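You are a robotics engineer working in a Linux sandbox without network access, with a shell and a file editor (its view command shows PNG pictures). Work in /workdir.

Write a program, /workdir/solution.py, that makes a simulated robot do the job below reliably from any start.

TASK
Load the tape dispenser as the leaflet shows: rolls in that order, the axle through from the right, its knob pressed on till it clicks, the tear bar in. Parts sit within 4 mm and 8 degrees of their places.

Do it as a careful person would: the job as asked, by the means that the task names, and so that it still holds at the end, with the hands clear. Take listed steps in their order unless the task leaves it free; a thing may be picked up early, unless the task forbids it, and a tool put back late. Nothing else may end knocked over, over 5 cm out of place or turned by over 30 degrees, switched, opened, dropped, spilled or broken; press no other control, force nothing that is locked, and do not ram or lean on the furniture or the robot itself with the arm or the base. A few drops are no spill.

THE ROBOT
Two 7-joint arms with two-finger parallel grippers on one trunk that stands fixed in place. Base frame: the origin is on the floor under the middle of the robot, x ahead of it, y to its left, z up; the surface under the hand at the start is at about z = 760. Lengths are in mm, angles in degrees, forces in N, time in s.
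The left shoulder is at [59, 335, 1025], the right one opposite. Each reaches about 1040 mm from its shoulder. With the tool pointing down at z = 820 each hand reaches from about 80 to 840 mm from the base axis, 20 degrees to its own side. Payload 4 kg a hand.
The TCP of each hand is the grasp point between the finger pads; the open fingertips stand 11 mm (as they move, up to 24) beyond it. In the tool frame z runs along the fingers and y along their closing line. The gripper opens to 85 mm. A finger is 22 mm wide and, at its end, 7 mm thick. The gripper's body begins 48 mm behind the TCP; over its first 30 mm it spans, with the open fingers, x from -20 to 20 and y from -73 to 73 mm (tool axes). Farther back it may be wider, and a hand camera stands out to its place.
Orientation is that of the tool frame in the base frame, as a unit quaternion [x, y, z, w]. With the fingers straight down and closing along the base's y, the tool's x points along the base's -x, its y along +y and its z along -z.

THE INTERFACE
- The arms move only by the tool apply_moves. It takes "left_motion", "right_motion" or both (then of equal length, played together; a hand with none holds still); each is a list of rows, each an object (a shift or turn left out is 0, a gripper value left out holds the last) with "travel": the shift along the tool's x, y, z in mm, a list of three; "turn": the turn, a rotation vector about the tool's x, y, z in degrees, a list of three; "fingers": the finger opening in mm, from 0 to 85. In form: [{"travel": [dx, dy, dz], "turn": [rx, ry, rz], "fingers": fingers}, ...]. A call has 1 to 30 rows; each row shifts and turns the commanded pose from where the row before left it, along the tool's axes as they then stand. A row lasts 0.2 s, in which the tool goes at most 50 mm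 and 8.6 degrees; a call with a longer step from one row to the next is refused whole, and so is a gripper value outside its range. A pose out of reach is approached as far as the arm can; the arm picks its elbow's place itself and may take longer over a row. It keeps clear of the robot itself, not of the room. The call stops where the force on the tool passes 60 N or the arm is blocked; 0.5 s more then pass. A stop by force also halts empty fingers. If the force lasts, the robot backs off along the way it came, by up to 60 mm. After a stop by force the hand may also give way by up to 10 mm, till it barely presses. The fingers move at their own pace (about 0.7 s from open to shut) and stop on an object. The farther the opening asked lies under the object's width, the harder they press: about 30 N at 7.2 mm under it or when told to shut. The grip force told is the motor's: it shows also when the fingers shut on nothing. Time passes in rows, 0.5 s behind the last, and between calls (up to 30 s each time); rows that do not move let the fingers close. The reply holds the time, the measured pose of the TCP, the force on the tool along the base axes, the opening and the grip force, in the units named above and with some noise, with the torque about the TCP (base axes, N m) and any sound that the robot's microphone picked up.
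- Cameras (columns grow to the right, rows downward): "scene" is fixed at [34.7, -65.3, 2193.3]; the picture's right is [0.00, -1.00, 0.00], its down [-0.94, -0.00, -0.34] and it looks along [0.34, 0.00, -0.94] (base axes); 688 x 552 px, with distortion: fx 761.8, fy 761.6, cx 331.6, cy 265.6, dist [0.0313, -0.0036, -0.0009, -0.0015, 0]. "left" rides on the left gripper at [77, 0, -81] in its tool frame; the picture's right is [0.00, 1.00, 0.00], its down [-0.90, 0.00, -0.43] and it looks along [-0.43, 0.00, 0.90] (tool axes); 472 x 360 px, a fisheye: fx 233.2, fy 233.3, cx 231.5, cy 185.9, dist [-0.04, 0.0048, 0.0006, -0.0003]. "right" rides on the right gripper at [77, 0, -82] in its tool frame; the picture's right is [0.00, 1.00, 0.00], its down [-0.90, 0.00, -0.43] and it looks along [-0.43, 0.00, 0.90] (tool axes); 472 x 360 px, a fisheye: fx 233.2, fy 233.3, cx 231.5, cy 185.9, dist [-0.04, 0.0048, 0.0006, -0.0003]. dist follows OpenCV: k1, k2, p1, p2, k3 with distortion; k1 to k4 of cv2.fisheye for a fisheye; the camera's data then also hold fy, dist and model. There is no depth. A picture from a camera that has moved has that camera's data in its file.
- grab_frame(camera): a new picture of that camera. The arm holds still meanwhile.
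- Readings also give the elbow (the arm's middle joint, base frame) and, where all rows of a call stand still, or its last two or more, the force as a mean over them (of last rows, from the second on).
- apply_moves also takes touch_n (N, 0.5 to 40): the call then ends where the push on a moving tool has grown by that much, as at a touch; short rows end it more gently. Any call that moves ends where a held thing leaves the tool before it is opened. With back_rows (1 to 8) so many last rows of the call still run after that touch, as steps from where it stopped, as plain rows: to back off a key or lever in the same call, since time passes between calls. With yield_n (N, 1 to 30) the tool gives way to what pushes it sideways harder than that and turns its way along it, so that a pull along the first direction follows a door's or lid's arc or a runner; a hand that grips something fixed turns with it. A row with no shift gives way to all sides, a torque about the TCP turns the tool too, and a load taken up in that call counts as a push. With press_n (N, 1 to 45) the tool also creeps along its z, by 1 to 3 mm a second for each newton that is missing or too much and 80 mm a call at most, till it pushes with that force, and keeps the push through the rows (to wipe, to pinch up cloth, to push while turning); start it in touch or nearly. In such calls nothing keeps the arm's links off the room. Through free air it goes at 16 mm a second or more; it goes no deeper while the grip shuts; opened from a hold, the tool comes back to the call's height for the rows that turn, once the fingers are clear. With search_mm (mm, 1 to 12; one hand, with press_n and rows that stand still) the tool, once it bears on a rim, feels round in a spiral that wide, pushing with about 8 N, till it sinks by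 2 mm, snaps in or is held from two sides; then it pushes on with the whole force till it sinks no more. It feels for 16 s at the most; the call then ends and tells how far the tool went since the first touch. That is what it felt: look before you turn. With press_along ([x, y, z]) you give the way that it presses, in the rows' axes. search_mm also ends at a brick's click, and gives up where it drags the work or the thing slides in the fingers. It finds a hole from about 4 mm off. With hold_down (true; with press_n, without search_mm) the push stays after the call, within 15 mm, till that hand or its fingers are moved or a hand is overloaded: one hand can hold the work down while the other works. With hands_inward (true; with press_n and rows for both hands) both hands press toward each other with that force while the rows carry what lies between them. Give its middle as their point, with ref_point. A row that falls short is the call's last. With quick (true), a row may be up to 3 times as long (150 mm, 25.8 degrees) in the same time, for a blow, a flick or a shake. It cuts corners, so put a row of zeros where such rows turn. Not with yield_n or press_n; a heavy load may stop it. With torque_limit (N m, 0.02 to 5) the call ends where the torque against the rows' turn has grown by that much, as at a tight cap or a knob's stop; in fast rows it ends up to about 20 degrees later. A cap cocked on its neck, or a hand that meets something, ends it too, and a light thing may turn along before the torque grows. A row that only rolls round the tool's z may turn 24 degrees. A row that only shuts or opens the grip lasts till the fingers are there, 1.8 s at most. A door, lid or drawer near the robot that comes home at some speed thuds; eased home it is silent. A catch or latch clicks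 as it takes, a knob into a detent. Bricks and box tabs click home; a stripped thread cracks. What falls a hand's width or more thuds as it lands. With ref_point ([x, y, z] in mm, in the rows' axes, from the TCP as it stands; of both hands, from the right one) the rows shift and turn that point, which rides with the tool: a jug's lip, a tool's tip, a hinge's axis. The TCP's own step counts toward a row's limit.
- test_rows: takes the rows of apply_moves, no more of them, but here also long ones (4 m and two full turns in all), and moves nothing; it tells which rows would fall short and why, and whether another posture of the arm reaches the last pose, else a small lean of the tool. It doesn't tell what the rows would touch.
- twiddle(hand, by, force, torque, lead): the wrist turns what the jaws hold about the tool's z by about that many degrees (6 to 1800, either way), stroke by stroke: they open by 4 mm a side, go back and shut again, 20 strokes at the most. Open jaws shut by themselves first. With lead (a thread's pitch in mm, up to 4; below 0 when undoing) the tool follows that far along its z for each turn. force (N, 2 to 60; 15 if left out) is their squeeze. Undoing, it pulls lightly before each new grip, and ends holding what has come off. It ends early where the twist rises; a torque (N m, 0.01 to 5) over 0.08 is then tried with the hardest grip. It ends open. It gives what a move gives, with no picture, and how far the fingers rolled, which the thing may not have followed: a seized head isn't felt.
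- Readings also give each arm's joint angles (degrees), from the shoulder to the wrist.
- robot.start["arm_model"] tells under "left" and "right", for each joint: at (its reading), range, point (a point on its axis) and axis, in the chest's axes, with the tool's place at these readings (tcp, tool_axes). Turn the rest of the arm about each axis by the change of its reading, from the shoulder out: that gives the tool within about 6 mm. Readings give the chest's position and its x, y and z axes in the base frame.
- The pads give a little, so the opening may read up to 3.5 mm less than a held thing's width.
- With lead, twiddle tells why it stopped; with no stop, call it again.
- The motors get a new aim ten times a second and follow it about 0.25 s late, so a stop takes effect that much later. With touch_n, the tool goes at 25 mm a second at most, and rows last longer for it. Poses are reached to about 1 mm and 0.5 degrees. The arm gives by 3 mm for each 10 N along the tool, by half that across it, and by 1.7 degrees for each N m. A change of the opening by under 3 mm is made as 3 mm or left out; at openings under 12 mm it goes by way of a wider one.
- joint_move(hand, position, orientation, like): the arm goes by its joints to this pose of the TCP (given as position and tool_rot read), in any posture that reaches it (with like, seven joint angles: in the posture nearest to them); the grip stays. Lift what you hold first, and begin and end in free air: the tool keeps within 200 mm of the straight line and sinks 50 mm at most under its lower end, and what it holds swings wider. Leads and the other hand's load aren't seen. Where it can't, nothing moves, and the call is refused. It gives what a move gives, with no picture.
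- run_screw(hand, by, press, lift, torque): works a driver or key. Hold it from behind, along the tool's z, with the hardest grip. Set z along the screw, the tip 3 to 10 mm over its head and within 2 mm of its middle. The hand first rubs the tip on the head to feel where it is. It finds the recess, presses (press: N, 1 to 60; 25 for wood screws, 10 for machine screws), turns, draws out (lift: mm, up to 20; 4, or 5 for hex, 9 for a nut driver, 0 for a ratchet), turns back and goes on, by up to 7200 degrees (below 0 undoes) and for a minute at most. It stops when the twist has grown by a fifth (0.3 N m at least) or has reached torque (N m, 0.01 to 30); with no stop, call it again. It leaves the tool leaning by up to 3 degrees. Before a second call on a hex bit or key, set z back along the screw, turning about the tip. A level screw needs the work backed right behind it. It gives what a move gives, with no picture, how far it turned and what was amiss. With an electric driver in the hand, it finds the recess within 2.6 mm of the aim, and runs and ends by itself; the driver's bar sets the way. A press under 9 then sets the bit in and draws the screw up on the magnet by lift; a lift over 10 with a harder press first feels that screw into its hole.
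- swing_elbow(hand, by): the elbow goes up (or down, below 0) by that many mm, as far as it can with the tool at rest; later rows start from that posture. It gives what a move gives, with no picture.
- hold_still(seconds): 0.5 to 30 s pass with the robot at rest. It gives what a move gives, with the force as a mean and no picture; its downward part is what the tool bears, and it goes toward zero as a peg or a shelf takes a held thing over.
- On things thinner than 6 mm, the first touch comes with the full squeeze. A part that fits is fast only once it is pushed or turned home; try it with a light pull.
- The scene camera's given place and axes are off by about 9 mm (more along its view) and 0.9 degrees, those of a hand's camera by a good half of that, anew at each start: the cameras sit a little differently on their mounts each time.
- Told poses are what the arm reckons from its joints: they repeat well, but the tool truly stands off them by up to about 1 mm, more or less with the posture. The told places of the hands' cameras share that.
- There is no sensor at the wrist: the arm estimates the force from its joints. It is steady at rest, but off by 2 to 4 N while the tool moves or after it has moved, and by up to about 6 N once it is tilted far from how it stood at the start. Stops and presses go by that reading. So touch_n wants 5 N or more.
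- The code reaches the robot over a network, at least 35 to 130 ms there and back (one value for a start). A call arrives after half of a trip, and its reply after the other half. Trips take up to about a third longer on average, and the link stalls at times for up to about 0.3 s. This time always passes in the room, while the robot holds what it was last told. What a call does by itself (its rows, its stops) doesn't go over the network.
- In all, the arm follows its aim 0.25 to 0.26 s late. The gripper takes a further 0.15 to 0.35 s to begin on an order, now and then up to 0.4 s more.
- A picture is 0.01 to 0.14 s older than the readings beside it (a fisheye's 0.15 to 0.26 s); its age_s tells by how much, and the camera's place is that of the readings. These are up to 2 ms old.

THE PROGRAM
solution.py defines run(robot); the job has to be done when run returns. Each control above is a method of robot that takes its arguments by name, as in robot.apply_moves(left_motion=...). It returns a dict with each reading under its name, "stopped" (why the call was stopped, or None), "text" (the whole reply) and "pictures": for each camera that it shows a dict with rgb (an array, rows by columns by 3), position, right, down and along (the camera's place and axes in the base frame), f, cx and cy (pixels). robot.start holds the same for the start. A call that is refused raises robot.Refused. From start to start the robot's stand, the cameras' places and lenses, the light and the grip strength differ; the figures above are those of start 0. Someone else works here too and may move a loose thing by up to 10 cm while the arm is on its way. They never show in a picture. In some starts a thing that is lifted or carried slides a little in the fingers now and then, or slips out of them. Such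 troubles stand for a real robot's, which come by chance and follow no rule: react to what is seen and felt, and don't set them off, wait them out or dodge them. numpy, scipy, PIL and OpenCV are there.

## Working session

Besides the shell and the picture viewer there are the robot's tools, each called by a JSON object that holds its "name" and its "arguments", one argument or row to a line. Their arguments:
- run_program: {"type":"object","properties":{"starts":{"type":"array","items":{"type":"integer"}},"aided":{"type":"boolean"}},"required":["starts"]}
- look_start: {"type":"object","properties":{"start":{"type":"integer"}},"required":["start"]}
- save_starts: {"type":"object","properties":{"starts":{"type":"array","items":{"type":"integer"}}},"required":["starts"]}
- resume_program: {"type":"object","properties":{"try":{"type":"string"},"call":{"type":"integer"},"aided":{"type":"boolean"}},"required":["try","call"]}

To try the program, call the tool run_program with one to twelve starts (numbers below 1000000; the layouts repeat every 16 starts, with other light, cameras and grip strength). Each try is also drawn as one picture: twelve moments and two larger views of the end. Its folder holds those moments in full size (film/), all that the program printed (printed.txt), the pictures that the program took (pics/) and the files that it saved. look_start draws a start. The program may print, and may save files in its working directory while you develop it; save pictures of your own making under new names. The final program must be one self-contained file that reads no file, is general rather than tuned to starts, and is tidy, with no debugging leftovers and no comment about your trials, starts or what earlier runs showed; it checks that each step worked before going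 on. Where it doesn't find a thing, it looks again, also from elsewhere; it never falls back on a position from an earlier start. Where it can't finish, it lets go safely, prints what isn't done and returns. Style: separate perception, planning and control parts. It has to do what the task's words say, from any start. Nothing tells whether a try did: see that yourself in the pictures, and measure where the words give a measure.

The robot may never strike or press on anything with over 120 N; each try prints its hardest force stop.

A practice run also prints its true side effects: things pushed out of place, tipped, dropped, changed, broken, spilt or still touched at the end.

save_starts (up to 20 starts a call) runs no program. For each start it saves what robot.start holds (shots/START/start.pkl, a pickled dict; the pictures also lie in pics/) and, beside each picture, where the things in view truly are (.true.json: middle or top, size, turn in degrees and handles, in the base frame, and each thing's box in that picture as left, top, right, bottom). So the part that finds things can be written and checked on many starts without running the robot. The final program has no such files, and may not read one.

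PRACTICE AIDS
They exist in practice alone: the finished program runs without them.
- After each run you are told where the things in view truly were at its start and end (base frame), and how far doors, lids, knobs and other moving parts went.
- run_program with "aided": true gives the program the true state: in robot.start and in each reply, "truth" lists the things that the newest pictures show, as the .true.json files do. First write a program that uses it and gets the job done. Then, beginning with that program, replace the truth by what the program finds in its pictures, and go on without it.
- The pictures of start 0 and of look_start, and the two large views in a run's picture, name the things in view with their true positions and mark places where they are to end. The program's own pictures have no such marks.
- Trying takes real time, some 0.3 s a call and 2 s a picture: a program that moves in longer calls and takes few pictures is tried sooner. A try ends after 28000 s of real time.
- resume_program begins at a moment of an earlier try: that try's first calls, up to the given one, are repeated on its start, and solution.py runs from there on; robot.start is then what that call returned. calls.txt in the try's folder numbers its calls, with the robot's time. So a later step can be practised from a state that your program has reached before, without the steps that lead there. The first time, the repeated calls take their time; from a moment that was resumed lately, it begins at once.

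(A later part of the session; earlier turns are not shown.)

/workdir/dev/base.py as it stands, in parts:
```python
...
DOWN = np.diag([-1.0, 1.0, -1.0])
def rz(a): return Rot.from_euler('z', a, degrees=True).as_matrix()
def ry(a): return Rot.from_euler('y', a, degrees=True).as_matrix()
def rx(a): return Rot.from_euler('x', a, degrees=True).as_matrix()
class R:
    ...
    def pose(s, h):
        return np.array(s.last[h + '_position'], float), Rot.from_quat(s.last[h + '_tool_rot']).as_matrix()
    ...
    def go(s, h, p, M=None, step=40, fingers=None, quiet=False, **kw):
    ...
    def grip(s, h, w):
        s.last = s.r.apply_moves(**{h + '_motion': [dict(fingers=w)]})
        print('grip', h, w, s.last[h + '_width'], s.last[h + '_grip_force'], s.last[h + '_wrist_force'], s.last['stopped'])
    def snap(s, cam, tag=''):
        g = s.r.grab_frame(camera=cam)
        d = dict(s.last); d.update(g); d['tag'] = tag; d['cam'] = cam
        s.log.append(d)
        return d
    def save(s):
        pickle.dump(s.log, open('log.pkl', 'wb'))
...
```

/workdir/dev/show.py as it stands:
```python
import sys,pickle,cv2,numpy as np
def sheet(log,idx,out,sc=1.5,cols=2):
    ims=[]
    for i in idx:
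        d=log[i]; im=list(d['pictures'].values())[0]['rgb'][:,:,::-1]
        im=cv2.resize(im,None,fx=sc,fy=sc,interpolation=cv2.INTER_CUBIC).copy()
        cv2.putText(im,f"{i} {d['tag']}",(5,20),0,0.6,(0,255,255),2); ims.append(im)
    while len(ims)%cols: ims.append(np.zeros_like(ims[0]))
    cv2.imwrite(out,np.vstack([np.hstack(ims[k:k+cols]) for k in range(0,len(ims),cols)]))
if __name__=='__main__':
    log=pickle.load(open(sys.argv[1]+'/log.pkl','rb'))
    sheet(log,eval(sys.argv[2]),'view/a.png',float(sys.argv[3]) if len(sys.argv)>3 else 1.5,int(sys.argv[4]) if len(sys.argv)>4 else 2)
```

View /workdir/view/b.png

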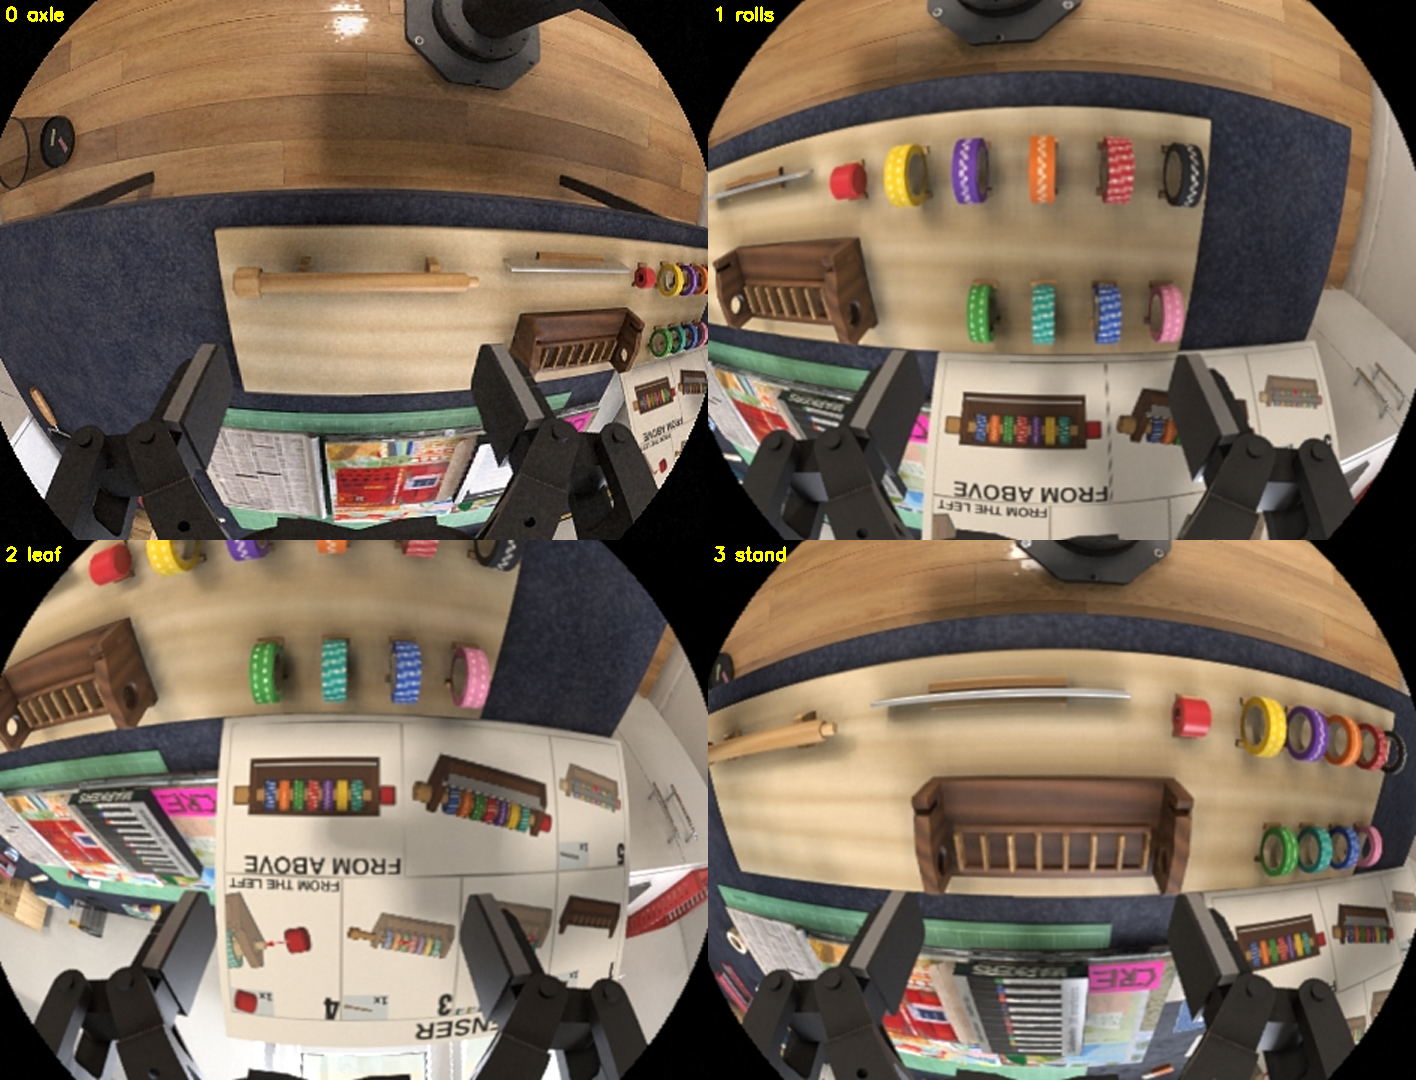

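View /workdir/view/a.png

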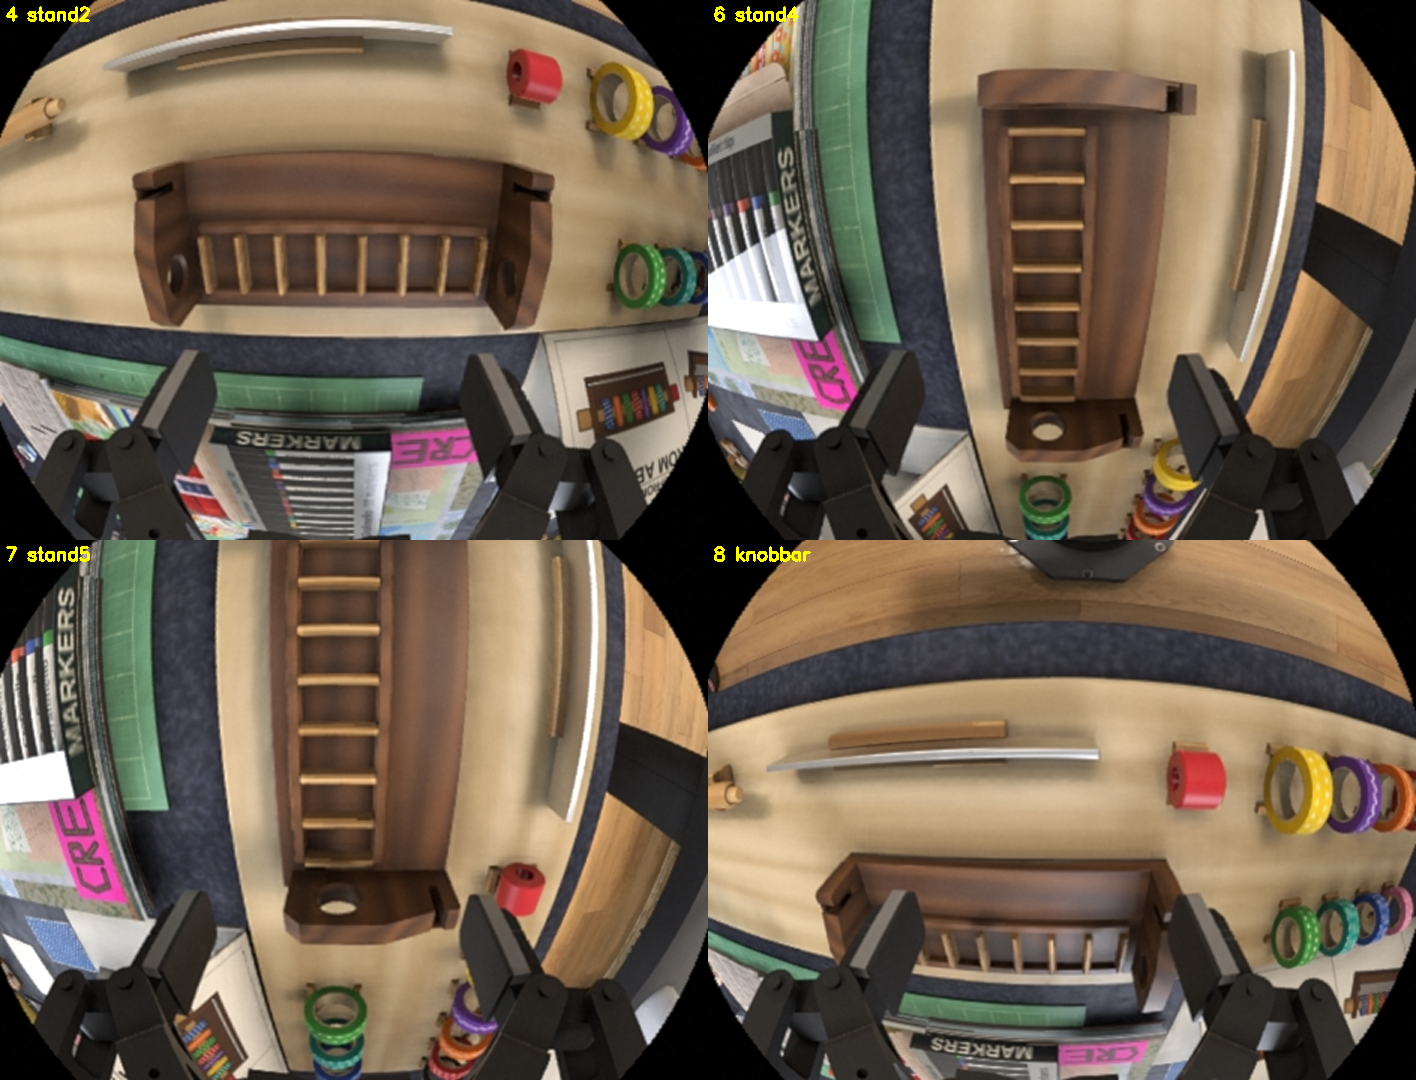

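```bash
cd /workdir; cat > dev/e2.py <<'EOF'
def run(robot):
    r = R(robot)
    h='right'
    r.go('left', [450, 350, 1050], DOWN, quiet=True)
    r.go(h, [560, -110, 950], DOWN); r.snap(h, 'a')
    for tr in [0,0,0,0.3,0.3,0.3,0.3,-0.3,-0.3,-0.3,-0.3,2,0,0,-2,0]:
        r.last = robot.apply_moves(right_motion=[dict(travel=[0,tr,0])]); print(tr, r.last['right_position'], r.last['right_tool_rot'], r.last['right_wrist_force'], r.last['t'])
    for i in range(2):
        r.last = robot.hold_still(seconds=0.5); print('hold', r.last['right_position'], r.last['right_wrist_force'], r.last['t'])
    def look(tag, tgt, d, M):
        # put the camera axis on tgt at distance d
        ax = M @ np.array([-0.43, 0, 0.903]); cam = np.array(tgt) - ax * d
        p = cam - M @ np.array([77, 0, -81.5])
        r.go(h, p, M, quiet=True); print(tag, p, r.pose(h)[0]-p, r.last['right_joint angles']); r.snap(h, tag)
    S=[607,-110,800]
    look('f0', S, 180, DOWN)
    look('f-25', S, 190, ry(-25) @ DOWN)
    look('f+20', [560,-110,800], 190, ry(20) @ DOWN)
    look('y-45', S, 190, rz(-45) @ DOWN)
    look('y-90', S, 190, rz(-90) @ DOWN)
    look('y-90b', [607,-200,800], 170, rx(-30) @ rz(-90) @ DOWN)
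    look('y-135', S, 200, rz(-135) @ DOWN)
    look('y-180', S, 190, rz(-180) @ DOWN)
    look('y-180b', S, 170, ry(-25) @ rz(-180) @ DOWN)
    look('y-225', S, 200, rz(-225) @ DOWN)
    look('y-270', S, 190, rz(-270) @ DOWN)
    look('y-270b', [607,-200,810], 170, rx(30) @ rz(-270) @ DOWN)
    look('y-270c', [607,-200,810], 150, rx(45) @ rz(-270) @ DOWN)
    look('y-270d', [607,-60,810], 200, rx(25) @ rz(-270) @ DOWN)
    look('knob', [514,-10,785], 170, rx(35) @ rz(-270) @ DOWN)
    look('axle0', [513,-420,796], 180, rz(-270) @ DOWN)
    look('axle1', [513,-390,796], 180, rz(-180) @ DOWN)
    look('axle2', [513,-300,796], 160, rz(-180) @ DOWN)
    look('axle3', [513,-480,796], 160, rz(-180) @ DOWN)
    look('axle4', [513,-280,796], 160, rx(-20) @ rz(-90) @ DOWN)
    look('bar', [500,-150,790], 160, ry(-25) @ DOWN)
    look('roll', [513,48,794], 160, ry(-10) @ rz(-30) @ DOWN)
    r.go(h, [620,-260,900], rz(-90) @ DOWN)
    r.grip(h, 0); r.snap(h, 'shut')
    r.go(h, [607,-230,815], rz(-90) @ DOWN); r.snap(h, 'before push')
    x=r.go(h, [607,-205,815], rz(-90) @ DOWN, step=2, touch_n=10); print(x['text']); d=r.snap(h, 'after push')
    print([t for t in d['truth'] if 'stand' in t['name']])
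    r.go(h, [607,-230,900], rz(-90) @ DOWN)
    r.save()
EOF
cat dev/base.py dev/e2.py > solution.py
```

```text
(no output)
```

{"name": "run_program", "arguments": {
  "starts": [0],
  "aided": true
}}

```text
start 0: the program ran to its end; ended at 73 s after 73 calls; force stops 0; side effects: none; picture: runs/005_start0/film.png
truly, at the start (base frame, mm): teal tape roll middle [623.0, 144.0, 794.0], turned 0.0 degrees; yellow tape roll middle [513.0, 48.0, 794.0], turned 0.0 degrees; purple tape roll middle [513.0, 96.0, 794.0], turned 0.0 degrees; red tape roll middle [513.0, 192.0, 794.0], turned 0.0 degrees; green tape roll middle [623.0, 96.0, 794.0], turned 0.0 degrees; orange tape roll middle [513.0, 144.0, 794.0], turned 0.0 degrees; blue tape roll middle [623.0, 192.0, 794.0], turned 0.0 degrees; wooden axle middle [513.0, -390.0, 796.0], turned 0.0 degrees; tear bar middle [500.0, -150.0, 783.0], turned -90.0 degrees; red axle knob middle [514.0, -10.0, 785.0], turned 180.0 degrees; black tape roll middle [513.0, 240.0, 794.0], turned 0.0 degrees; pink tape roll middle [623.0, 240.0, 794.0], turned 0.0 degrees; tape project board middle [575.0, -130.0, 776.0], turned -90.0 degrees; tape stand middle [607.0, -110.0, 799.0], turned -90.0 degrees; tape dispenser leaflet middle [782.0, 250.0, 893.0], turned -90.0 degrees; green marker middle [775.0, -140.0, 789.0], turned -179.0 degrees
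truly, at the end (base frame, mm): teal tape roll middle [623.0, 144.0, 794.0], turned 0.0 degrees; yellow tape roll middle [513.0, 48.0, 794.0], turned 0.0 degrees; purple tape roll middle [513.0, 96.0, 794.0], turned 0.0 degrees; red tape roll middle [513.0, 192.0, 794.0], turned 0.0 degrees; green tape roll middle [623.0, 96.0, 794.0], turned 0.0 degrees; orange tape roll middle [513.0, 144.0, 794.0], turned 0.0 degrees; blue tape roll middle [623.0, 192.0, 794.0], turned 0.0 degrees; wooden axle middle [513.0, -390.0, 796.0], turned 0.0 degrees; tear bar middle [500.0, -150.0, 783.0], turned -90.0 degrees; red axle knob middle [514.0, -10.0, 785.0], turned 180.0 degrees; tape project board middle [575.0, -130.0, 776.0], turned -90.0 degrees; tape stand middle [607.0, -101.0, 799.0], turned -90.0 degrees; cap of the green marker middle [776.0, -191.0, 790.0], turned -179.0 degrees; cap of the blue marker middle [794.0, -190.0, 790.0], turned 0.0 degrees; green marker middle [775.0, -140.0, 789.0], turned -179.0 degrees; cap of the orange marker middle [812.0, -190.0, 790.0], turned 1.0 degrees
 -58.2]
y-270c [ 607.   -229.31  856.99] [-0.2   0.91  0.31] [-6.6, 51.2, 9.9, 81.5, -54.0, 72.8, -47.4]
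y-270d [ 607.   -110.04  896.01] [ 0.3  -1.56 -0.71] [18.4, 42.9, 17.5, 78.9, -42.2, 64.0, -75.0]
knob [514.   -48.11 846.22] [0.3  1.01 0.18] [18.7, 40.0, 8.4, 101.9, -58.9, 47.4, -57.5]
axle0 [ 513.   -420.4   877.04] [ 0.6  -0.5  -1.74] [9.3, 33.7, 31.9, 98.9, -21.9, 53.7, -58.4]
axle1 [ 513.4  -390.    877.04] [ 0.3   0.7  -0.64] [-1.0, 30.9, 9.4, 98.8, -5.8, 51.0, 12.7]
axle2 [ 504.8  -300.    858.98] [-0.9   0.6   0.52] [9.4, 31.1, 8.3, 102.4, -6.0, 47.1, 2.1]
axle3 [ 504.8  -480.    858.98] [-0.4  -0.6  -0.18] [-13.9, 33.5, 8.0, 98.0, -6.4, 48.9, 24.6]
axle4 [ 513.   -266.17  857.99] [ 0.3   0.27 -1.49] [17.8, 37.4, -4.4, 95.4, 25.8, 57.9, 52.4]
bar [ 480.82 -150.    850.54] [-0.42 -0.3   0.06] [20.8, 26.9, -14.2, 123.6, 67.5, 20.9, 85.6]
roll [509.06  43.9  857.26] [1.34 0.3  0.64] [28.3, 45.7, -27.2, 80.3, 32.9, 54.9, 83.8]
go right [ 620. -260.  900.] err [ 1.8  0.1 -0.6] [ 0.41 -0.24  0.16] F [1.8, 0.1, -0.4] w 85.2 q [-3.1, 43.2, -19.1, 72.6, 13.8, 66.1, 73.6] None t 65.3
grip right 0 0.0 24.6 [2.1, -0.2, 0.3] None
go right [ 607. -230.  815.] err [-0.4  0.3 -1. ] [0.08 0.08 0.16] F [1.8, -0.3, -1.2] w 0.0 q [0.6, 48.2, -17.4, 80.1, 15.8, 54.2, 68.3] None t 68.4
go right [ 607. -205.  815.] err [ 0.1 -2.8  0.6] [-0.08  0.08 -0.  ] F [-0.1, -4.5, 0.5] w 0.0 q [3.1, 48.6, -17.2, 78.8, 15.7, 55.0, 66.0] None t 71.6
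t: 71.6
left_position: [449.8, 349.8, 1050.3]
left_tool_rot: [0.0, 1.0, 0.0, 0.0]
left_wrist_force: [1.6, 0.8, 0.2]
left_torque: [-0.12, 0.03, 0.05]
left_width: 85.2
left_grip_force: 0.0
left_joint angles: [-38.2, 17.0, -46.6, 91.3, 12.6, 77.1, 170.0]
left_elbow: [148.9, 409.0, 1428.9]
right_position: [607.1, -207.8, 815.6]
right_tool_rot: [0.707, 0.707, -0.001, 0.0]
right_wrist_force: [-0.1, -4.5, 0.5]
right_torque: [0.1, -0.46, -0.03]
right_width: 0.0
right_grip_force: 19.6
right_joint angles: [3.1, 48.6, -17.2, 78.8, 15.7, 55.0, 66.0]
right_elbow: [373.8, -318.2, 1304.0]
right joints allow a turn about the tool's z of: [290.0, -140.0]
chest position: [0.1, -0.0, 1024.9]
chest axes: [[1.0, 0.0, 0.0], [0.0, 1.0, 0.0001], [0.0, -0.0001, 1.0]]
[{'name': 'tape stand', 'centre': [607.0, -101.0, 799.0], 'size': [191.0, 86.0, 56.0], 'yaw': -90.0, 'tilt': 0, 'foot_top_z': [771.0, 827.0]}]
go right [ 607. -230.  900.] err [-0.8  3.3  0.7] [ 0.08 -0.08  0.08] F [0.7, -0.3, -0.3] w 0.0 q [0.3, 42.0, -19.1, 74.7, 13.8, 65.5, 69.6] None t 72.9
```

```bash
cd /workdir; head -32 runs/005_start0/printed.txt; python3 dev/show.py runs/005_start0 "[2,6,9,12,13,15]"; cp view/a.png view/b.png;  python3 dev/show.py runs/005_start0 "[17,18,19,20,21,23]"
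```

```text
go right [ 560. -110.  950.] err [-0.2 -0.9  1.2] [0. 0. 0.] F [2.5, -2.8, -0.3] w 85.2 q [5.4, 40.9, -35.1, 72.1, 23.1, 73.9, 139.9] None t 3.7
0 [559.5, -109.9, 949.9] [0.0, 1.0, 0.0, 0.0] [1.6, -2.0, -1.2] 5.3
0 [559.6, -110.0, 950.1] [0.0, 1.0, 0.0, 0.0] [1.7, -2.0, -1.2] 6.3
0 [559.6, -110.0, 950.1] [0.0, 1.0, 0.0, 0.0] [1.7, -1.9, -1.3] 7.1
0.3 [559.6, -110.0, 950.0] [0.0, 1.0, 0.0, 0.0] [1.7, -2.0, -1.2] 7.9
0.3 [559.6, -110.0, 950.0] [0.0, 1.0, 0.0, 0.0] [1.7, -2.0, -1.2] 8.6
0.3 [559.5, -108.8, 950.1] [0.0, 1.0, 0.0, 0.0] [1.3, -0.5, -1.5] 9.4
0.3 [559.6, -108.9, 950.0] [0.0, 1.0, 0.0, 0.0] [1.4, -0.4, -1.5] 10.2
-0.3 [559.6, -108.9, 950.1] [0.0, 1.0, 0.0, 0.0] [1.3, -0.4, -1.5] 11.0
-0.3 [559.7, -110.1, 949.8] [0.0, 1.0, 0.0, 0.0] [0.5, -0.4, -0.3] 11.8
-0.3 [559.7, -110.0, 950.0] [0.0, 1.0, 0.0, 0.0] [0.5, -0.5, -0.4] 12.5
-0.3 [559.7, -110.0, 949.9] [0.0, 1.0, 0.0, 0.0] [0.5, -0.5, -0.4] 13.3
2 [559.4, -108.8, 950.2] [0.0, 1.0, 0.0, 0.0] [-1.2, -1.1, -1.1] 14.1
0 [559.4, -108.8, 950.1] [0.0, 1.0, 0.0, 0.0] [-1.2, -1.1, -1.1] 14.8
0 [559.4, -108.8, 950.2] [0.0, 1.0, 0.0, 0.0] [-1.2, -1.0, -1.2] 15.6
-2 [559.5, -110.1, 950.1] [0.0, 1.0, 0.0, 0.0] [0.3, 1.3, -1.3] 16.4
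0 [559.5, -110.1, 950.2] [0.0, 1.0, 0.0, 0.0] [0.3, 1.3, -1.2] 17.2
hold [559.5, -110.1, 950.0] [0.3, 1.3, -1.3] 18.3
hold [559.5, -110.1, 950.1] [0.3, 1.3, -1.3] 19.3
f0 [ 606.6  -110.    881.04] [0.   0.5  0.06] [6.6, 50.3, -32.7, 67.0, 26.2, 69.9, 141.4]
f-25 [ 564.68 -110.    879.64] [ 0.42 -0.4   0.16] [19.7, 31.9, -15.3, 105.0, 45.9, 29.5, 111.0]
f+20 [ 586.39 -110.    886.25] [-0.29  0.1  -0.05] [9.0, 62.9, -34.8, 41.8, 20.5, 98.5, 148.6]
y-45 [ 603.68 -106.68  890.07] [ 0.02 -0.22 -0.07] [11.0, 47.7, -23.8, 66.8, 18.9, 69.3, 100.3]
y-90 [ 607.   -105.3   890.07] [-0.3   0.5  -0.27] [15.8, 46.7, -13.5, 66.2, 10.4, 68.4, 61.0]
y-90b [ 607.   -167.37  864.31] [0.9  0.27 0.39] [29.6, 55.8, -0.9, 58.3, 26.4, 83.1, 52.5]
y-135 [ 613.36 -103.64  899.1 ] [-0.36 -0.56 -0.2 ] [20.5, 46.1, -3.3, 64.2, 2.5, 69.9, 21.4]
y-180 [ 611.7  -110.    890.07] [-0.5  -0.4  -0.77] [24.9, 45.8, 7.1, 66.6, -5.7, 67.8, -17.6]
y-180b [ 573.03 -110.    863.62] [-0.13  0.5   0.48] [42.6, 33.6, 18.7, 105.4, 4.4, 20.0, -32.5]
y-225 [ 613.36 -116.36  899.1 ] [0.04 0.26 0.  ] [31.0, 46.0, 20.7, 66.2, -15.6, 70.3, -56.2]
y-270 [ 607.   -114.7   890.07] [ 0.7  -0.8   0.13] [37.0, 47.4, 32.2, 68.7, -24.4, 70.3, -95.3]
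y-270b [ 607.   -232.63  874.31] [-0.5  -0.67  0.19] [3.3, 44.9, 16.8, 81.7, -45.2, 68.4, -58.2]
y-270c [ 607.   -229.31  856.99] [-0.2   0.91  0.31] [-6.6, 51.2, 9.9, 81.5, -54.0, 72.8, -47.4]
```

View /workdir/view/b.png

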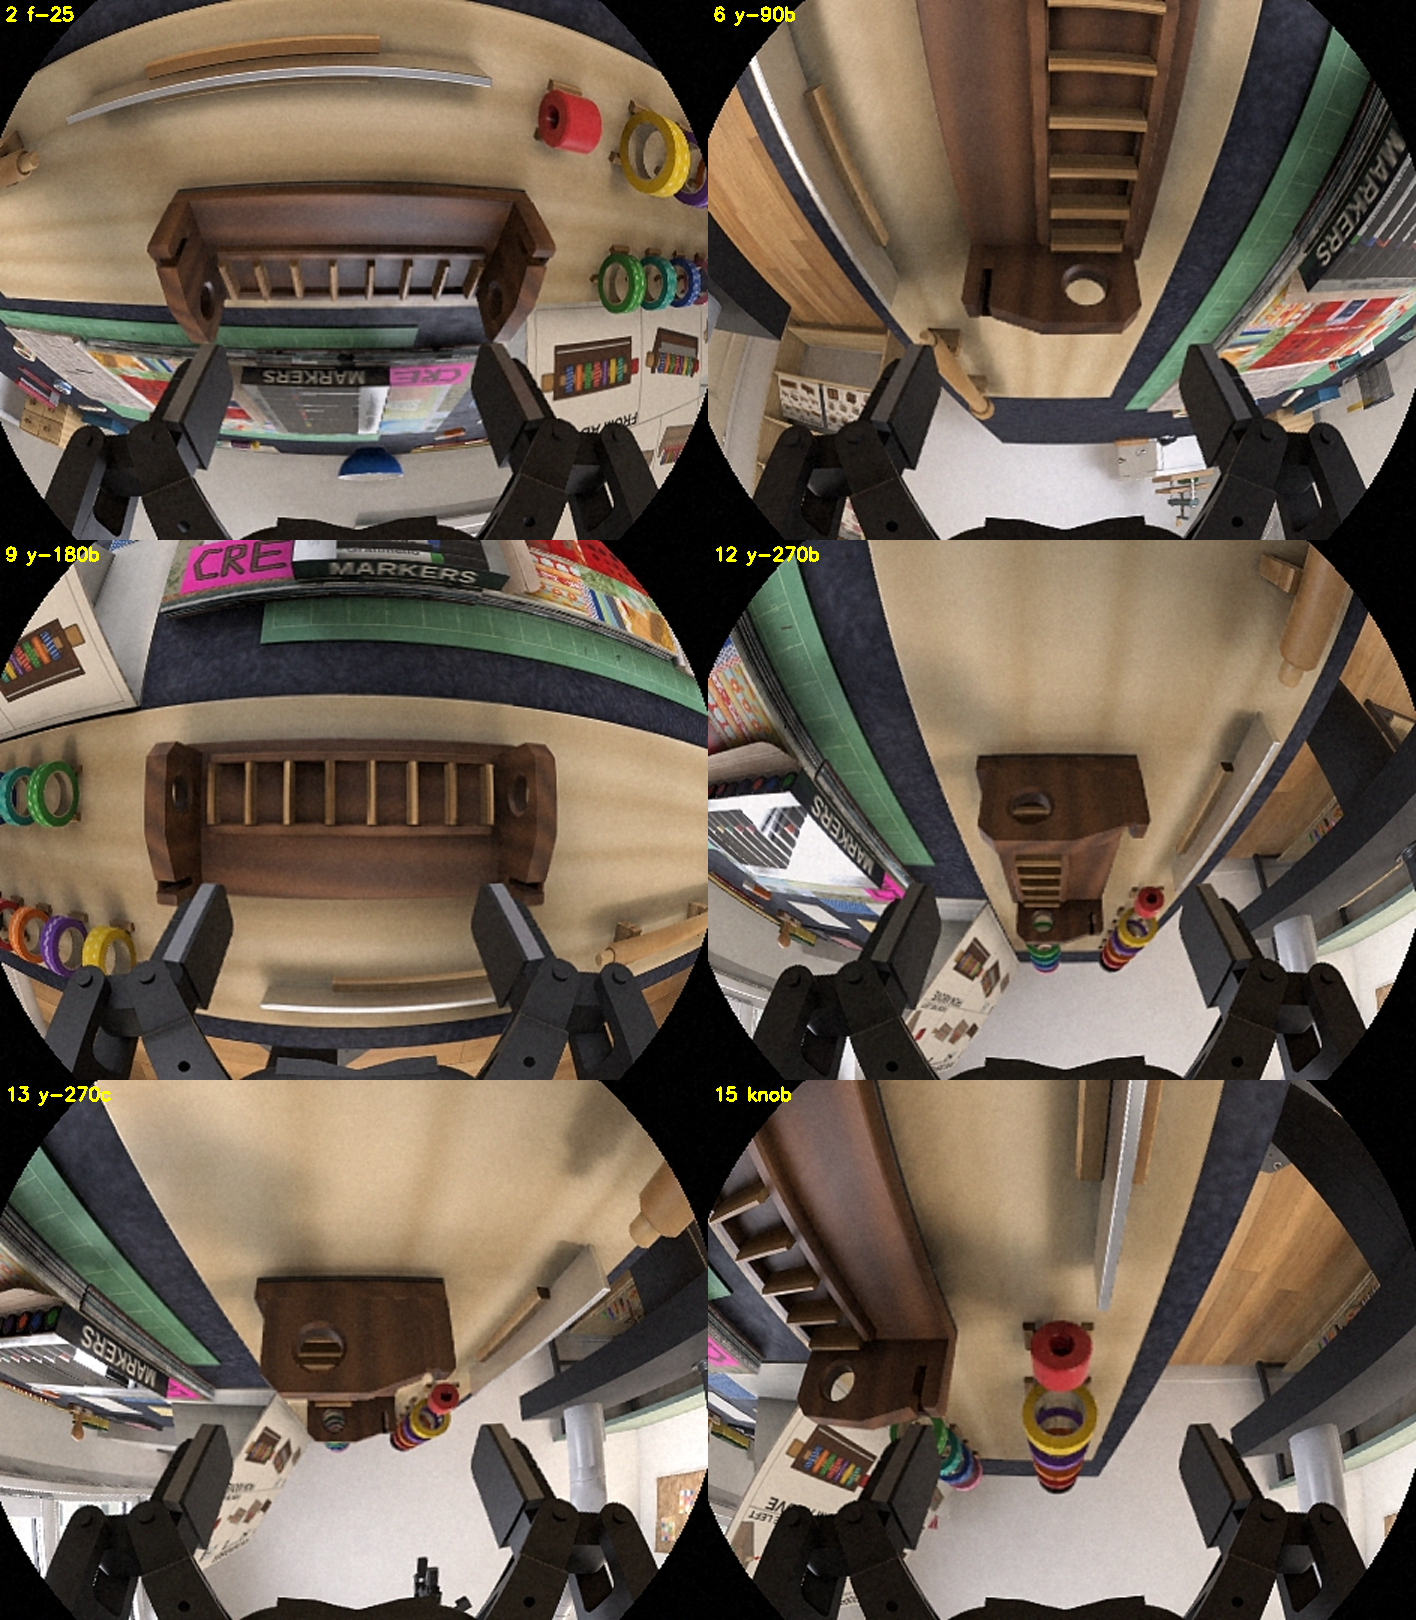

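View /workdir/view/a.png

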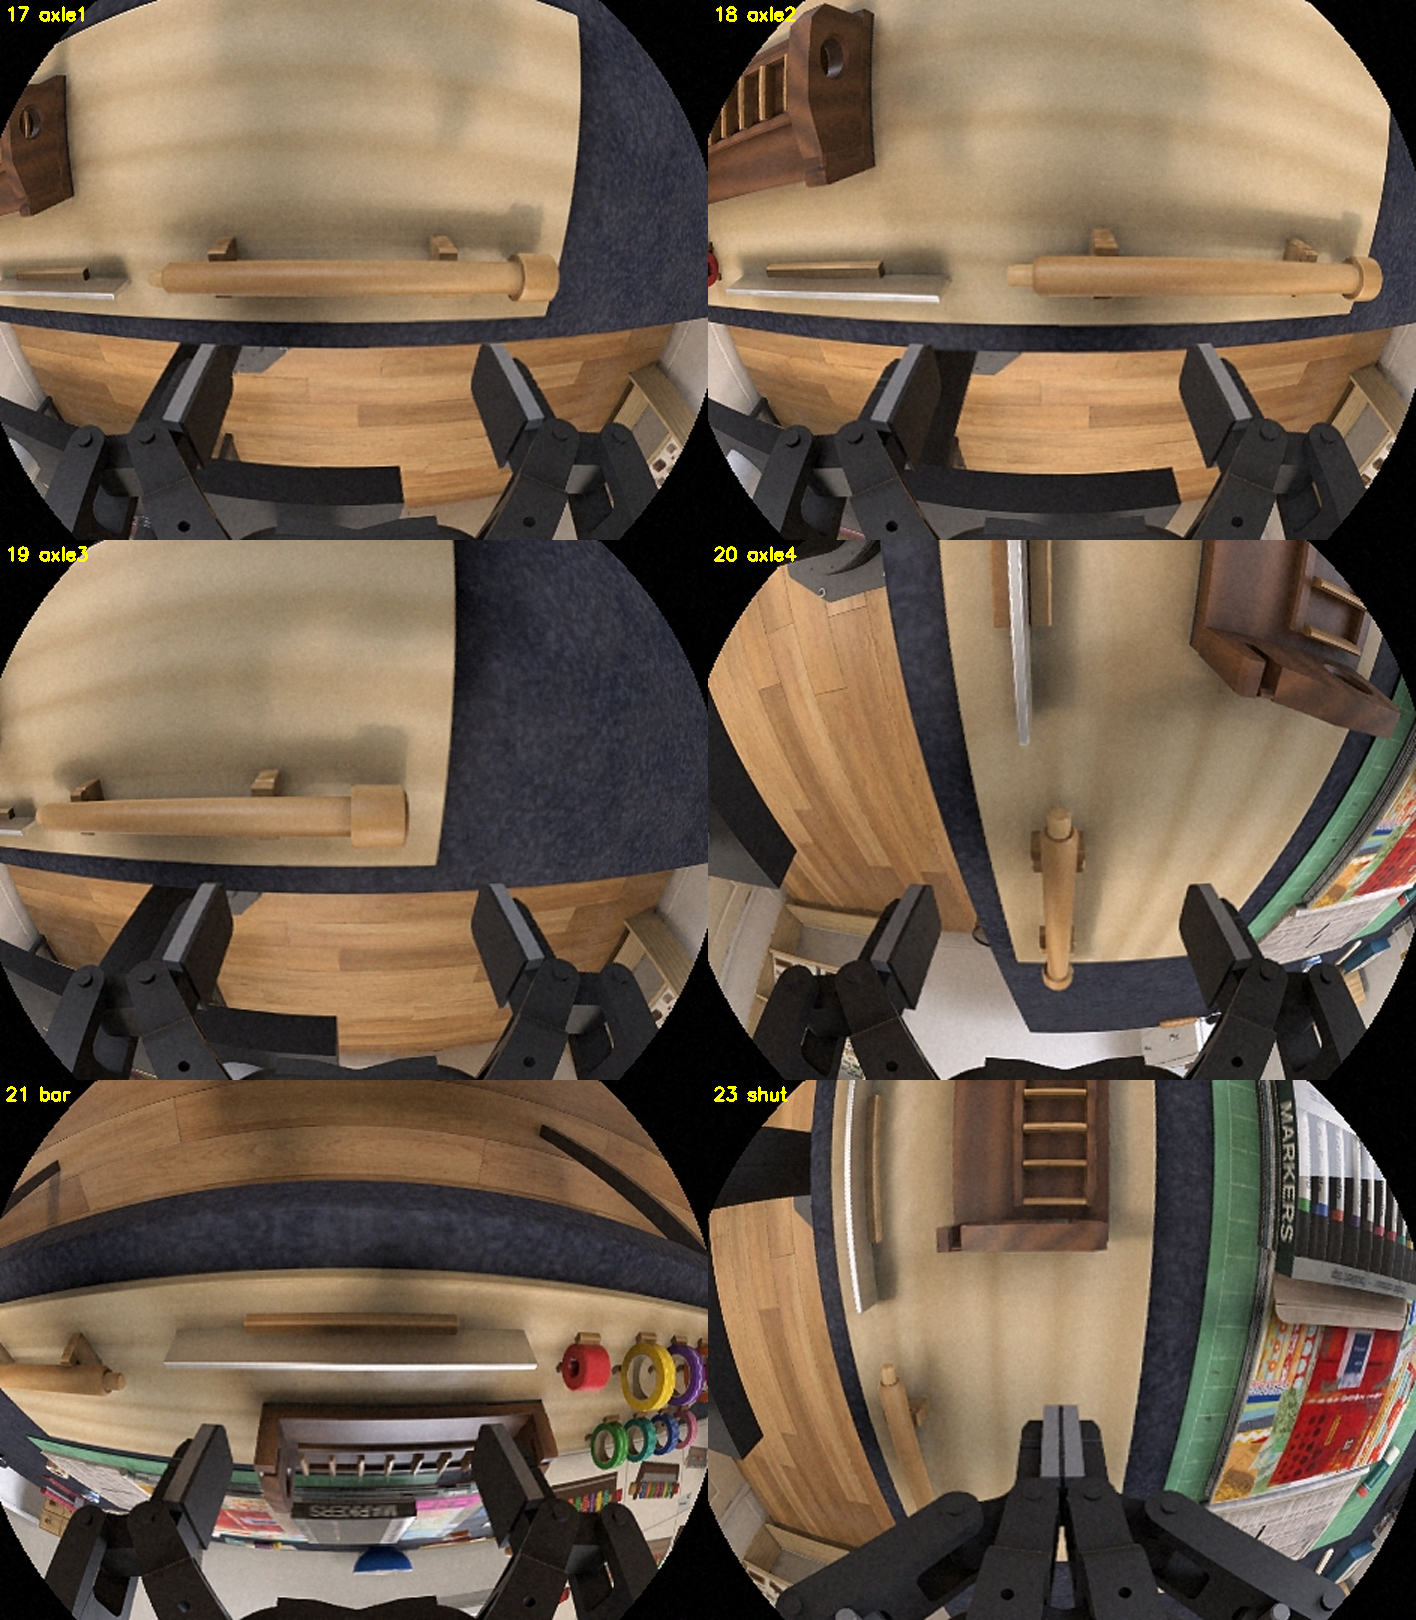

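```bash
cd /workdir; cat > dev/cam.py <<'EOF'
import numpy as np, cv2, pickle
from scipy.spatial.transform import Rotation as Rot
np.set_printoptions(precision=2, suppress=True, linewidth=160)
class Cam:
    def __init__(s, p):
        s.rgb=p['rgb']; s.C=np.array(p['position'],float)
        M=np.array([p['right'],p['down'],p['along']],float).T
        u,_,vt=np.linalg.svd(M); s.R=u@vt
        s.f=np.array([p['f'],p['fy']]); s.c=np.array([p['cx'],p['cy']]); s.k=np.array(p['dist']); s.model=p['model']
    def moved(s,d):
        import copy; n=copy.copy(s); n.C=s.C+s.R@d[:3]; n.R=s.R@Rot.from_rotvec(d[3:6]).as_matrix(); return n
    def pc(s,X):
        if s.model=='fisheye':
            r=np.hypot(X[...,0],X[...,1])+1e-12; t=np.arctan2(r,X[...,2]); t2=t*t; k=s.k
            td=t*(1+t2*(k[0]+t2*(k[1]+t2*(k[2]+t2*k[3]))))
            return X[...,:2]*(td/r)[...,None]*s.f+s.c
        x=X[...,0]/X[...,2]; y=X[...,1]/X[...,2]; r2=x*x+y*y; k=s.k; g=1+k[0]*r2+k[1]*r2**2+k[4]*r2**3
        return np.stack([x*g+2*k[2]*x*y+k[3]*(r2+2*x*x), y*g+k[2]*(r2+2*y*y)+2*k[3]*x*y],-1)*s.f+s.c
    def proj(s,P): return s.pc((np.asarray(P,float)-s.C)@s.R)
    def rayc(s,uv):
        m=(np.asarray(uv,float)-s.c)/s.f; td=np.linalg.norm(m,axis=-1)+1e-12; t=td.copy(); k=s.k
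        for _ in range(12):
            t2=t*t; t=td/(1+t2*(k[0]+t2*(k[1]+t2*(k[2]+t2*k[3]))))
        return np.concatenate([m*(np.sin(t)/td)[...,None],np.cos(t)[...,None]],-1)
    def ray(s,uv): return s.rayc(uv)@s.R.T
    def plane(s,o,a,b,ra,rb,res):
        A,B=np.meshgrid(np.arange(ra[0],ra[1],res),np.arange(rb[0],rb[1],res))
        uv=s.proj(np.array(o,float)+A[...,None]*np.array(a,float)+B[...,None]*np.array(b,float)).astype(np.float32)
        return cv2.remap(s.rgb,uv[...,0],uv[...,1],cv2.INTER_CUBIC)
def load(run):
    log=pickle.load(open(run+'/log.pkl','rb'))
    return log,[Cam(list(d['pictures'].values())[0]) for d in log]
EOF
cat > dev/ba.py <<'EOF'
import sys; sys.path.insert(0,'dev')
from cam import *
from scipy.optimize import least_squares
from scipy.sparse import lil_matrix
def ba(cams, free_intr=False, sig=(0.4,0.001)):
    sift=cv2.SIFT_create(4000,contrastThreshold=0.015)
    F=[]
    for c in cams:
        g=cv2.cvtColor(c.rgb,cv2.COLOR_RGB2GRAY); g2=cv2.resize(g,None,fx=2,fy=2,interpolation=cv2.INTER_CUBIC)
        k,d=sift.detectAndCompute(g2,None); uv=(np.array([p.pt for p in k])-0.25+0.5)/2-0.5
        ok=(np.linalg.norm(uv-c.c,axis=1)<225)&((uv[:,1]<225)|((abs(uv[:,0]-c.c[0])<80)&(uv[:,1]<335)))
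        d=np.sqrt(d/d.sum(1,keepdims=True)); F.append((uv[ok],d[ok],c.ray(uv[ok])))
    par={}
    def find(a):
        while par.setdefault(a,a)!=a: a=par[a]
        return a
    for i in range(len(cams)):
        for j in range(i):
            b=cams[j].C-cams[i].C
            if np.linalg.norm(b)<15: continue
            S=F[i][1]@F[j][1].T; m=S.argmax(1); back=S.argmax(0); s1=S.max(1); s2=np.partition(S,-2,axis=1)[:,-2]
            ok=(back[m]==np.arange(len(m)))&((1-s1)<0.55*(1-s2))
            for a in np.where(ok)[0]:
                r1,r2=F[i][2][a],F[j][2][m[a]]; n=np.cross(r1,r2)
                if np.linalg.norm(n)<0.05: continue
                t=np.linalg.lstsq(np.c_[r1,-r2],b,rcond=None)[0]
                if t.min()<50 or t.max()>900 or abs(n@b)/np.linalg.norm(n)>12+0.02*t.max(): continue
                par[find((i,a))]=find((j,m[a]))
    tr={}
    for a in list(par): tr.setdefault(find(a),[]).append(a)
    tr=[t for t in tr.values() if len({i for i,_ in t})==len(t) and len(t)>=2]
    X=[]
    for t in tr:
        A=sum(np.eye(3)-np.outer(F[i][2][a],F[i][2][a]) for i,a in t); B=sum((np.eye(3)-np.outer(F[i][2][a],F[i][2][a]))@cams[i].C for i,a in t); X.append(np.linalg.solve(A,B))
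    X=np.array(X); ci=np.array([i for t in tr for i,a in t]); pi=np.array([k for k,t in enumerate(tr) for _ in t]); uv=np.array([F[i][0][a] for t in tr for i,a in t])
    n=len(cams); print('tracks',len(tr),'obs',len(ci),np.bincount(ci))
    NP=6+3+6*n
    def mk(p):
        out=[]
        for i,c in enumerate(cams):
            k=c.moved(p[:6]+p[9+6*i:15+6*i]); k.f=c.f*(1+p[6]); k.k=c.k+np.array([p[7],0,0,0]); out.append(k)
        return out
    def res(p,X):
        cs=mk(p); r=np.zeros_like(uv)
        for i,c in enumerate(cs): r[ci==i]=c.proj(X[pi[ci==i]])-uv[ci==i]
        return r
    p=np.zeros(NP); prior=np.r_[[1/10]*3,[1/0.03]*3,[1/0.02 if free_intr else 1e6]*2,1e6,([1/sig[0]]*3+[1/sig[1]]*3)*n]
    for it in range(25):
        r=res(p,X); e=np.linalg.norm(r,axis=1); sc=max(0.4,8*0.6**it); w=1/(1+(e/sc)**2)**2/0.3**2
        Jp=np.zeros((len(ci),2,NP))
        for k in range(8):
            d=np.zeros(NP); d[k]=1e-5; J=(res(p+d,X)-r)/1e-5; Jp[:,:,k]=J
            if k<6: Jp[np.arange(len(ci)),:,9+6*ci+k]=J
        Jx=np.stack([(res(p,X+1e-3*np.eye(3)[k])-r)/1e-3 for k in range(3)],-1)
        V=np.zeros((len(X),3,3)); np.add.at(V,pi,np.einsum('n,nia,nib->nab',w,Jx,Jx)); V+=1e-4*np.eye(3)
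        W=np.zeros((len(X),NP,3)); np.add.at(W,pi,np.einsum('n,nia,nib->nab',w,Jp,Jx))
        gx=np.zeros((len(X),3)); np.add.at(gx,pi,np.einsum('n,nia,ni->na',w,Jx,r))
        Jf=(Jp*np.sqrt(w)[:,None,None]).reshape(-1,NP); U=Jf.T@Jf+np.diag(prior**2); gp=Jf.T@(r*np.sqrt(w)[:,None]).ravel()+prior**2*p
        Vi=np.linalg.inv(V); Y=W@Vi; S=U-np.einsum('pab,pcb->ac',Y,W); dp=-np.linalg.solve(S,gp-np.einsum('pab,pb->a',Y,gx))
        X=X-np.einsum('pab,pb->pa',Vi,gx+np.einsum('pab,a->pb',W,dp)); p=p+dp
    e=np.linalg.norm(res(p,X),axis=1); sd=np.sqrt(np.diag(np.linalg.inv(S)))
    print('med',np.median(e),'inl',(e<1).mean(),'mount',p[:3],np.degrees(p[3:6]),'sd',sd[:3],np.degrees(sd[3:6]),'intr',p[6]*100,p[7]*100,sd[6:8]*100)
    q=p[9:].reshape(n,6); print('per view rms',q[:,:3].std(0),np.degrees(q[:,3:].std(0)))
    return mk(p),p,X
if __name__=='__main__':
    log,cams=load(sys.argv[1]); cams=cams[:int(sys.argv[2])]
    ba(cams,True)
    cs,p,X=ba(cams); pickle.dump(cs,open(sys.argv[1]+'/cams.pkl','wb'))
    print(np.c_[p[9:].reshape(-1,6)[:,:3],np.degrees(p[9:].reshape(-1,6)[:,3:])])
EOF
time python3 dev/ba.py runs/005_start0 23
```

```text
tracks 1331 obs 3210 [173 273 125 151 213 192 150 185 134 309 221 235 169 112 239  27  30  61  51  36  56  39  29]
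med 0.1128555746267409 inl 0.8021806853582555 mount [-1.84 -0.26  3.79] [-0.24  0.09 -0.05] sd [0.14 0.23 0.4 ] [0.03 0.03 0.04] intr 0.30854693642269493 -0.14029826527235573 [0.12 0.08]
per view rms [0.32 0.29 0.4 ] [0.03 0.04 0.04]
tracks 1331 obs 3210 [173 273 125 151 213 192 150 185 134 309 221 235 169 112 239  27  30  61  51  36  56  39  29]
med 0.11153288475603113 inl 0.8024922118380062 mount [-1.83 -0.11  4.3 ] [-0.19  0.09 -0.06] sd [0.14 0.23 0.32] [0.03 0.03 0.04] intr 6.879610303256453e-08 -2.372563321982205e-08 [0. 0.]
per view rms [0.32 0.29 0.39] [0.02 0.04 0.04]
[[ 0.25 -0.11 -0.01 -0.01  0.04 -0.02]
 [-0.42 -0.26  0.57  0.05 -0.    0.01]
 [ 0.14  0.01 -0.09 -0.01  0.01 -0.01]
 [-0.53  0.32  0.16 -0.01 -0.06  0.05]
 [-0.07 -0.08  0.8   0.02 -0.1   0.05]
 [ 0.08  0.12 -0.79  0.01  0.03  0.03]
 [ 0.04 -0.43 -0.09  0.02  0.03 -0.07]
 [ 0.03  0.28 -0.48 -0.02  0.04  0.08]
 [-0.95 -0.17 -0.73  0.02 -0.04 -0.07]
 [ 0.39 -0.   -0.35  0.01 -0.05  0.04]
 [ 0.    0.35  0.23 -0.02  0.   -0.05]
 [-0.16 -0.38 -0.32  0.02 -0.05  0.05]
 [ 0.18  0.55  0.31 -0.04  0.05  0.01]
 [-0.26 -0.05  0.61 -0.01  0.03 -0.01]
 [ 0.02 -0.32 -0.08  0.04 -0.    0.01]
 [ 0.23 -0.45 -0.09  0.02  0.03 -0.01]
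 [ 0.29  0.18 -0.16 -0.02  0.01 -0.01]
 [ 0.23 -0.12 -0.    0.01  0.03 -0.01]
 [ 0.6  -0.19  0.44 -0.    0.04 -0.  ]
 [-0.17  0.59  0.02 -0.04 -0.02 -0.04]
 [ 0.04  0.    0.06 -0.01 -0.02  0.  ]
 [ 0.16 -0.1   0.21  0.01  0.   -0.02]
 [-0.12  0.25 -0.23 -0.05 -0.01 -0.  ]]
real	0m52.146s
user	1m21.993s
sys	0m1.007s
```

```bash
cd /workdir; cat > dev/meas.py <<'EOF'
import sys; sys.path.insert(0,'dev')
from cam import *
def grid(c,o,a,b,ra,rb,res,gam=0.55,step=10,label=''):
    im=c.plane(o,a,b,ra,rb,res)[:,:,::-1]; im=(255*(im/255.)**gam).astype(np.uint8).copy()
    for A in np.arange(np.ceil(ra[0]/step)*step,ra[1],step):
        x=int(round((A-ra[0])/res)); cv2.putText(im,f'{A:.0f}',(x-10,12),0,0.4,(255,255,0),1)
        for B in np.arange(np.ceil(rb[0]/step)*step,rb[1],step):
            y=int(round((B-rb[0])/res)); cv2.drawMarker(im,(x,y),(255,255,0),cv2.MARKER_CROSS,5,1)
    for B in np.arange(np.ceil(rb[0]/step)*step,rb[1],step):
        cv2.putText(im,f'{B:.0f}',(0,int(round((B-rb[0])/res))+4),0,0.4,(255,255,0),1)
    cv2.putText(im,label,(30,im.shape[0]-6),0,0.5,(0,255,255),1)
    return im
def tile(ims,cols,out='view/a.png'):
    h=max(i.shape[0] for i in ims); w=max(i.shape[1] for i in ims)
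    ims=[np.pad(i,((0,h-i.shape[0]),(0,w-i.shape[1]),(0,0))) for i in ims]
    while len(ims)%cols: ims.append(np.zeros_like(ims[0]))
    cv2.imwrite(out,np.vstack([np.hstack(ims[k:k+cols]) for k in range(0,len(ims),cols)]))
X,Y,Z=np.eye(3)
EOF
cat > dev/m1.py <<'EOF'
from meas import *
cs=pickle.load(open('runs/005_start0/cams.pkl','rb'))
O=np.array([607,-110,771.])
ims=[grid(cs[13],O-95.5*Y,X,-Z,(-50,50),(-65,8),0.15,label='outer 13'),grid(cs[12],O-95.5*Y,X,-Z,(-50,50),(-65,8),0.15,label='outer 12'),
grid(cs[6],O-83.5*Y,X,-Z,(-50,50),(-65,8),0.15,label='inner 6'),grid(cs[15],O+83.5*Y,X,-Z,(-50,50),(-65,8),0.15,label='inner L 15')]
tile(ims,2)
ims=[grid(cs[k],O+z*Z,Y,X,(-110,110),(-55,55),0.17,label=f'{k} z{z}') for k,z in [(1,25),(9,25)]]
tile(ims,1,'view/b.png')
for k in range(23): print(k,cs[k].C-O)
EOF
cd /workdir; PYTHONPATH=dev python3 dev/m1.py
```

```text
Traceback (most recent call last):
  File "/workdir/dev/m1.py", line 1, in <module>
    from meas import *
  File "/workdir/dev/meas.py", line 2, in <module>
    from cam import *
  File "/workdir/dev/cam.py", line 1, in <module>
    import numpy as np, cv2, pickle
ModuleNotFoundError: No module named 'cv2'
```

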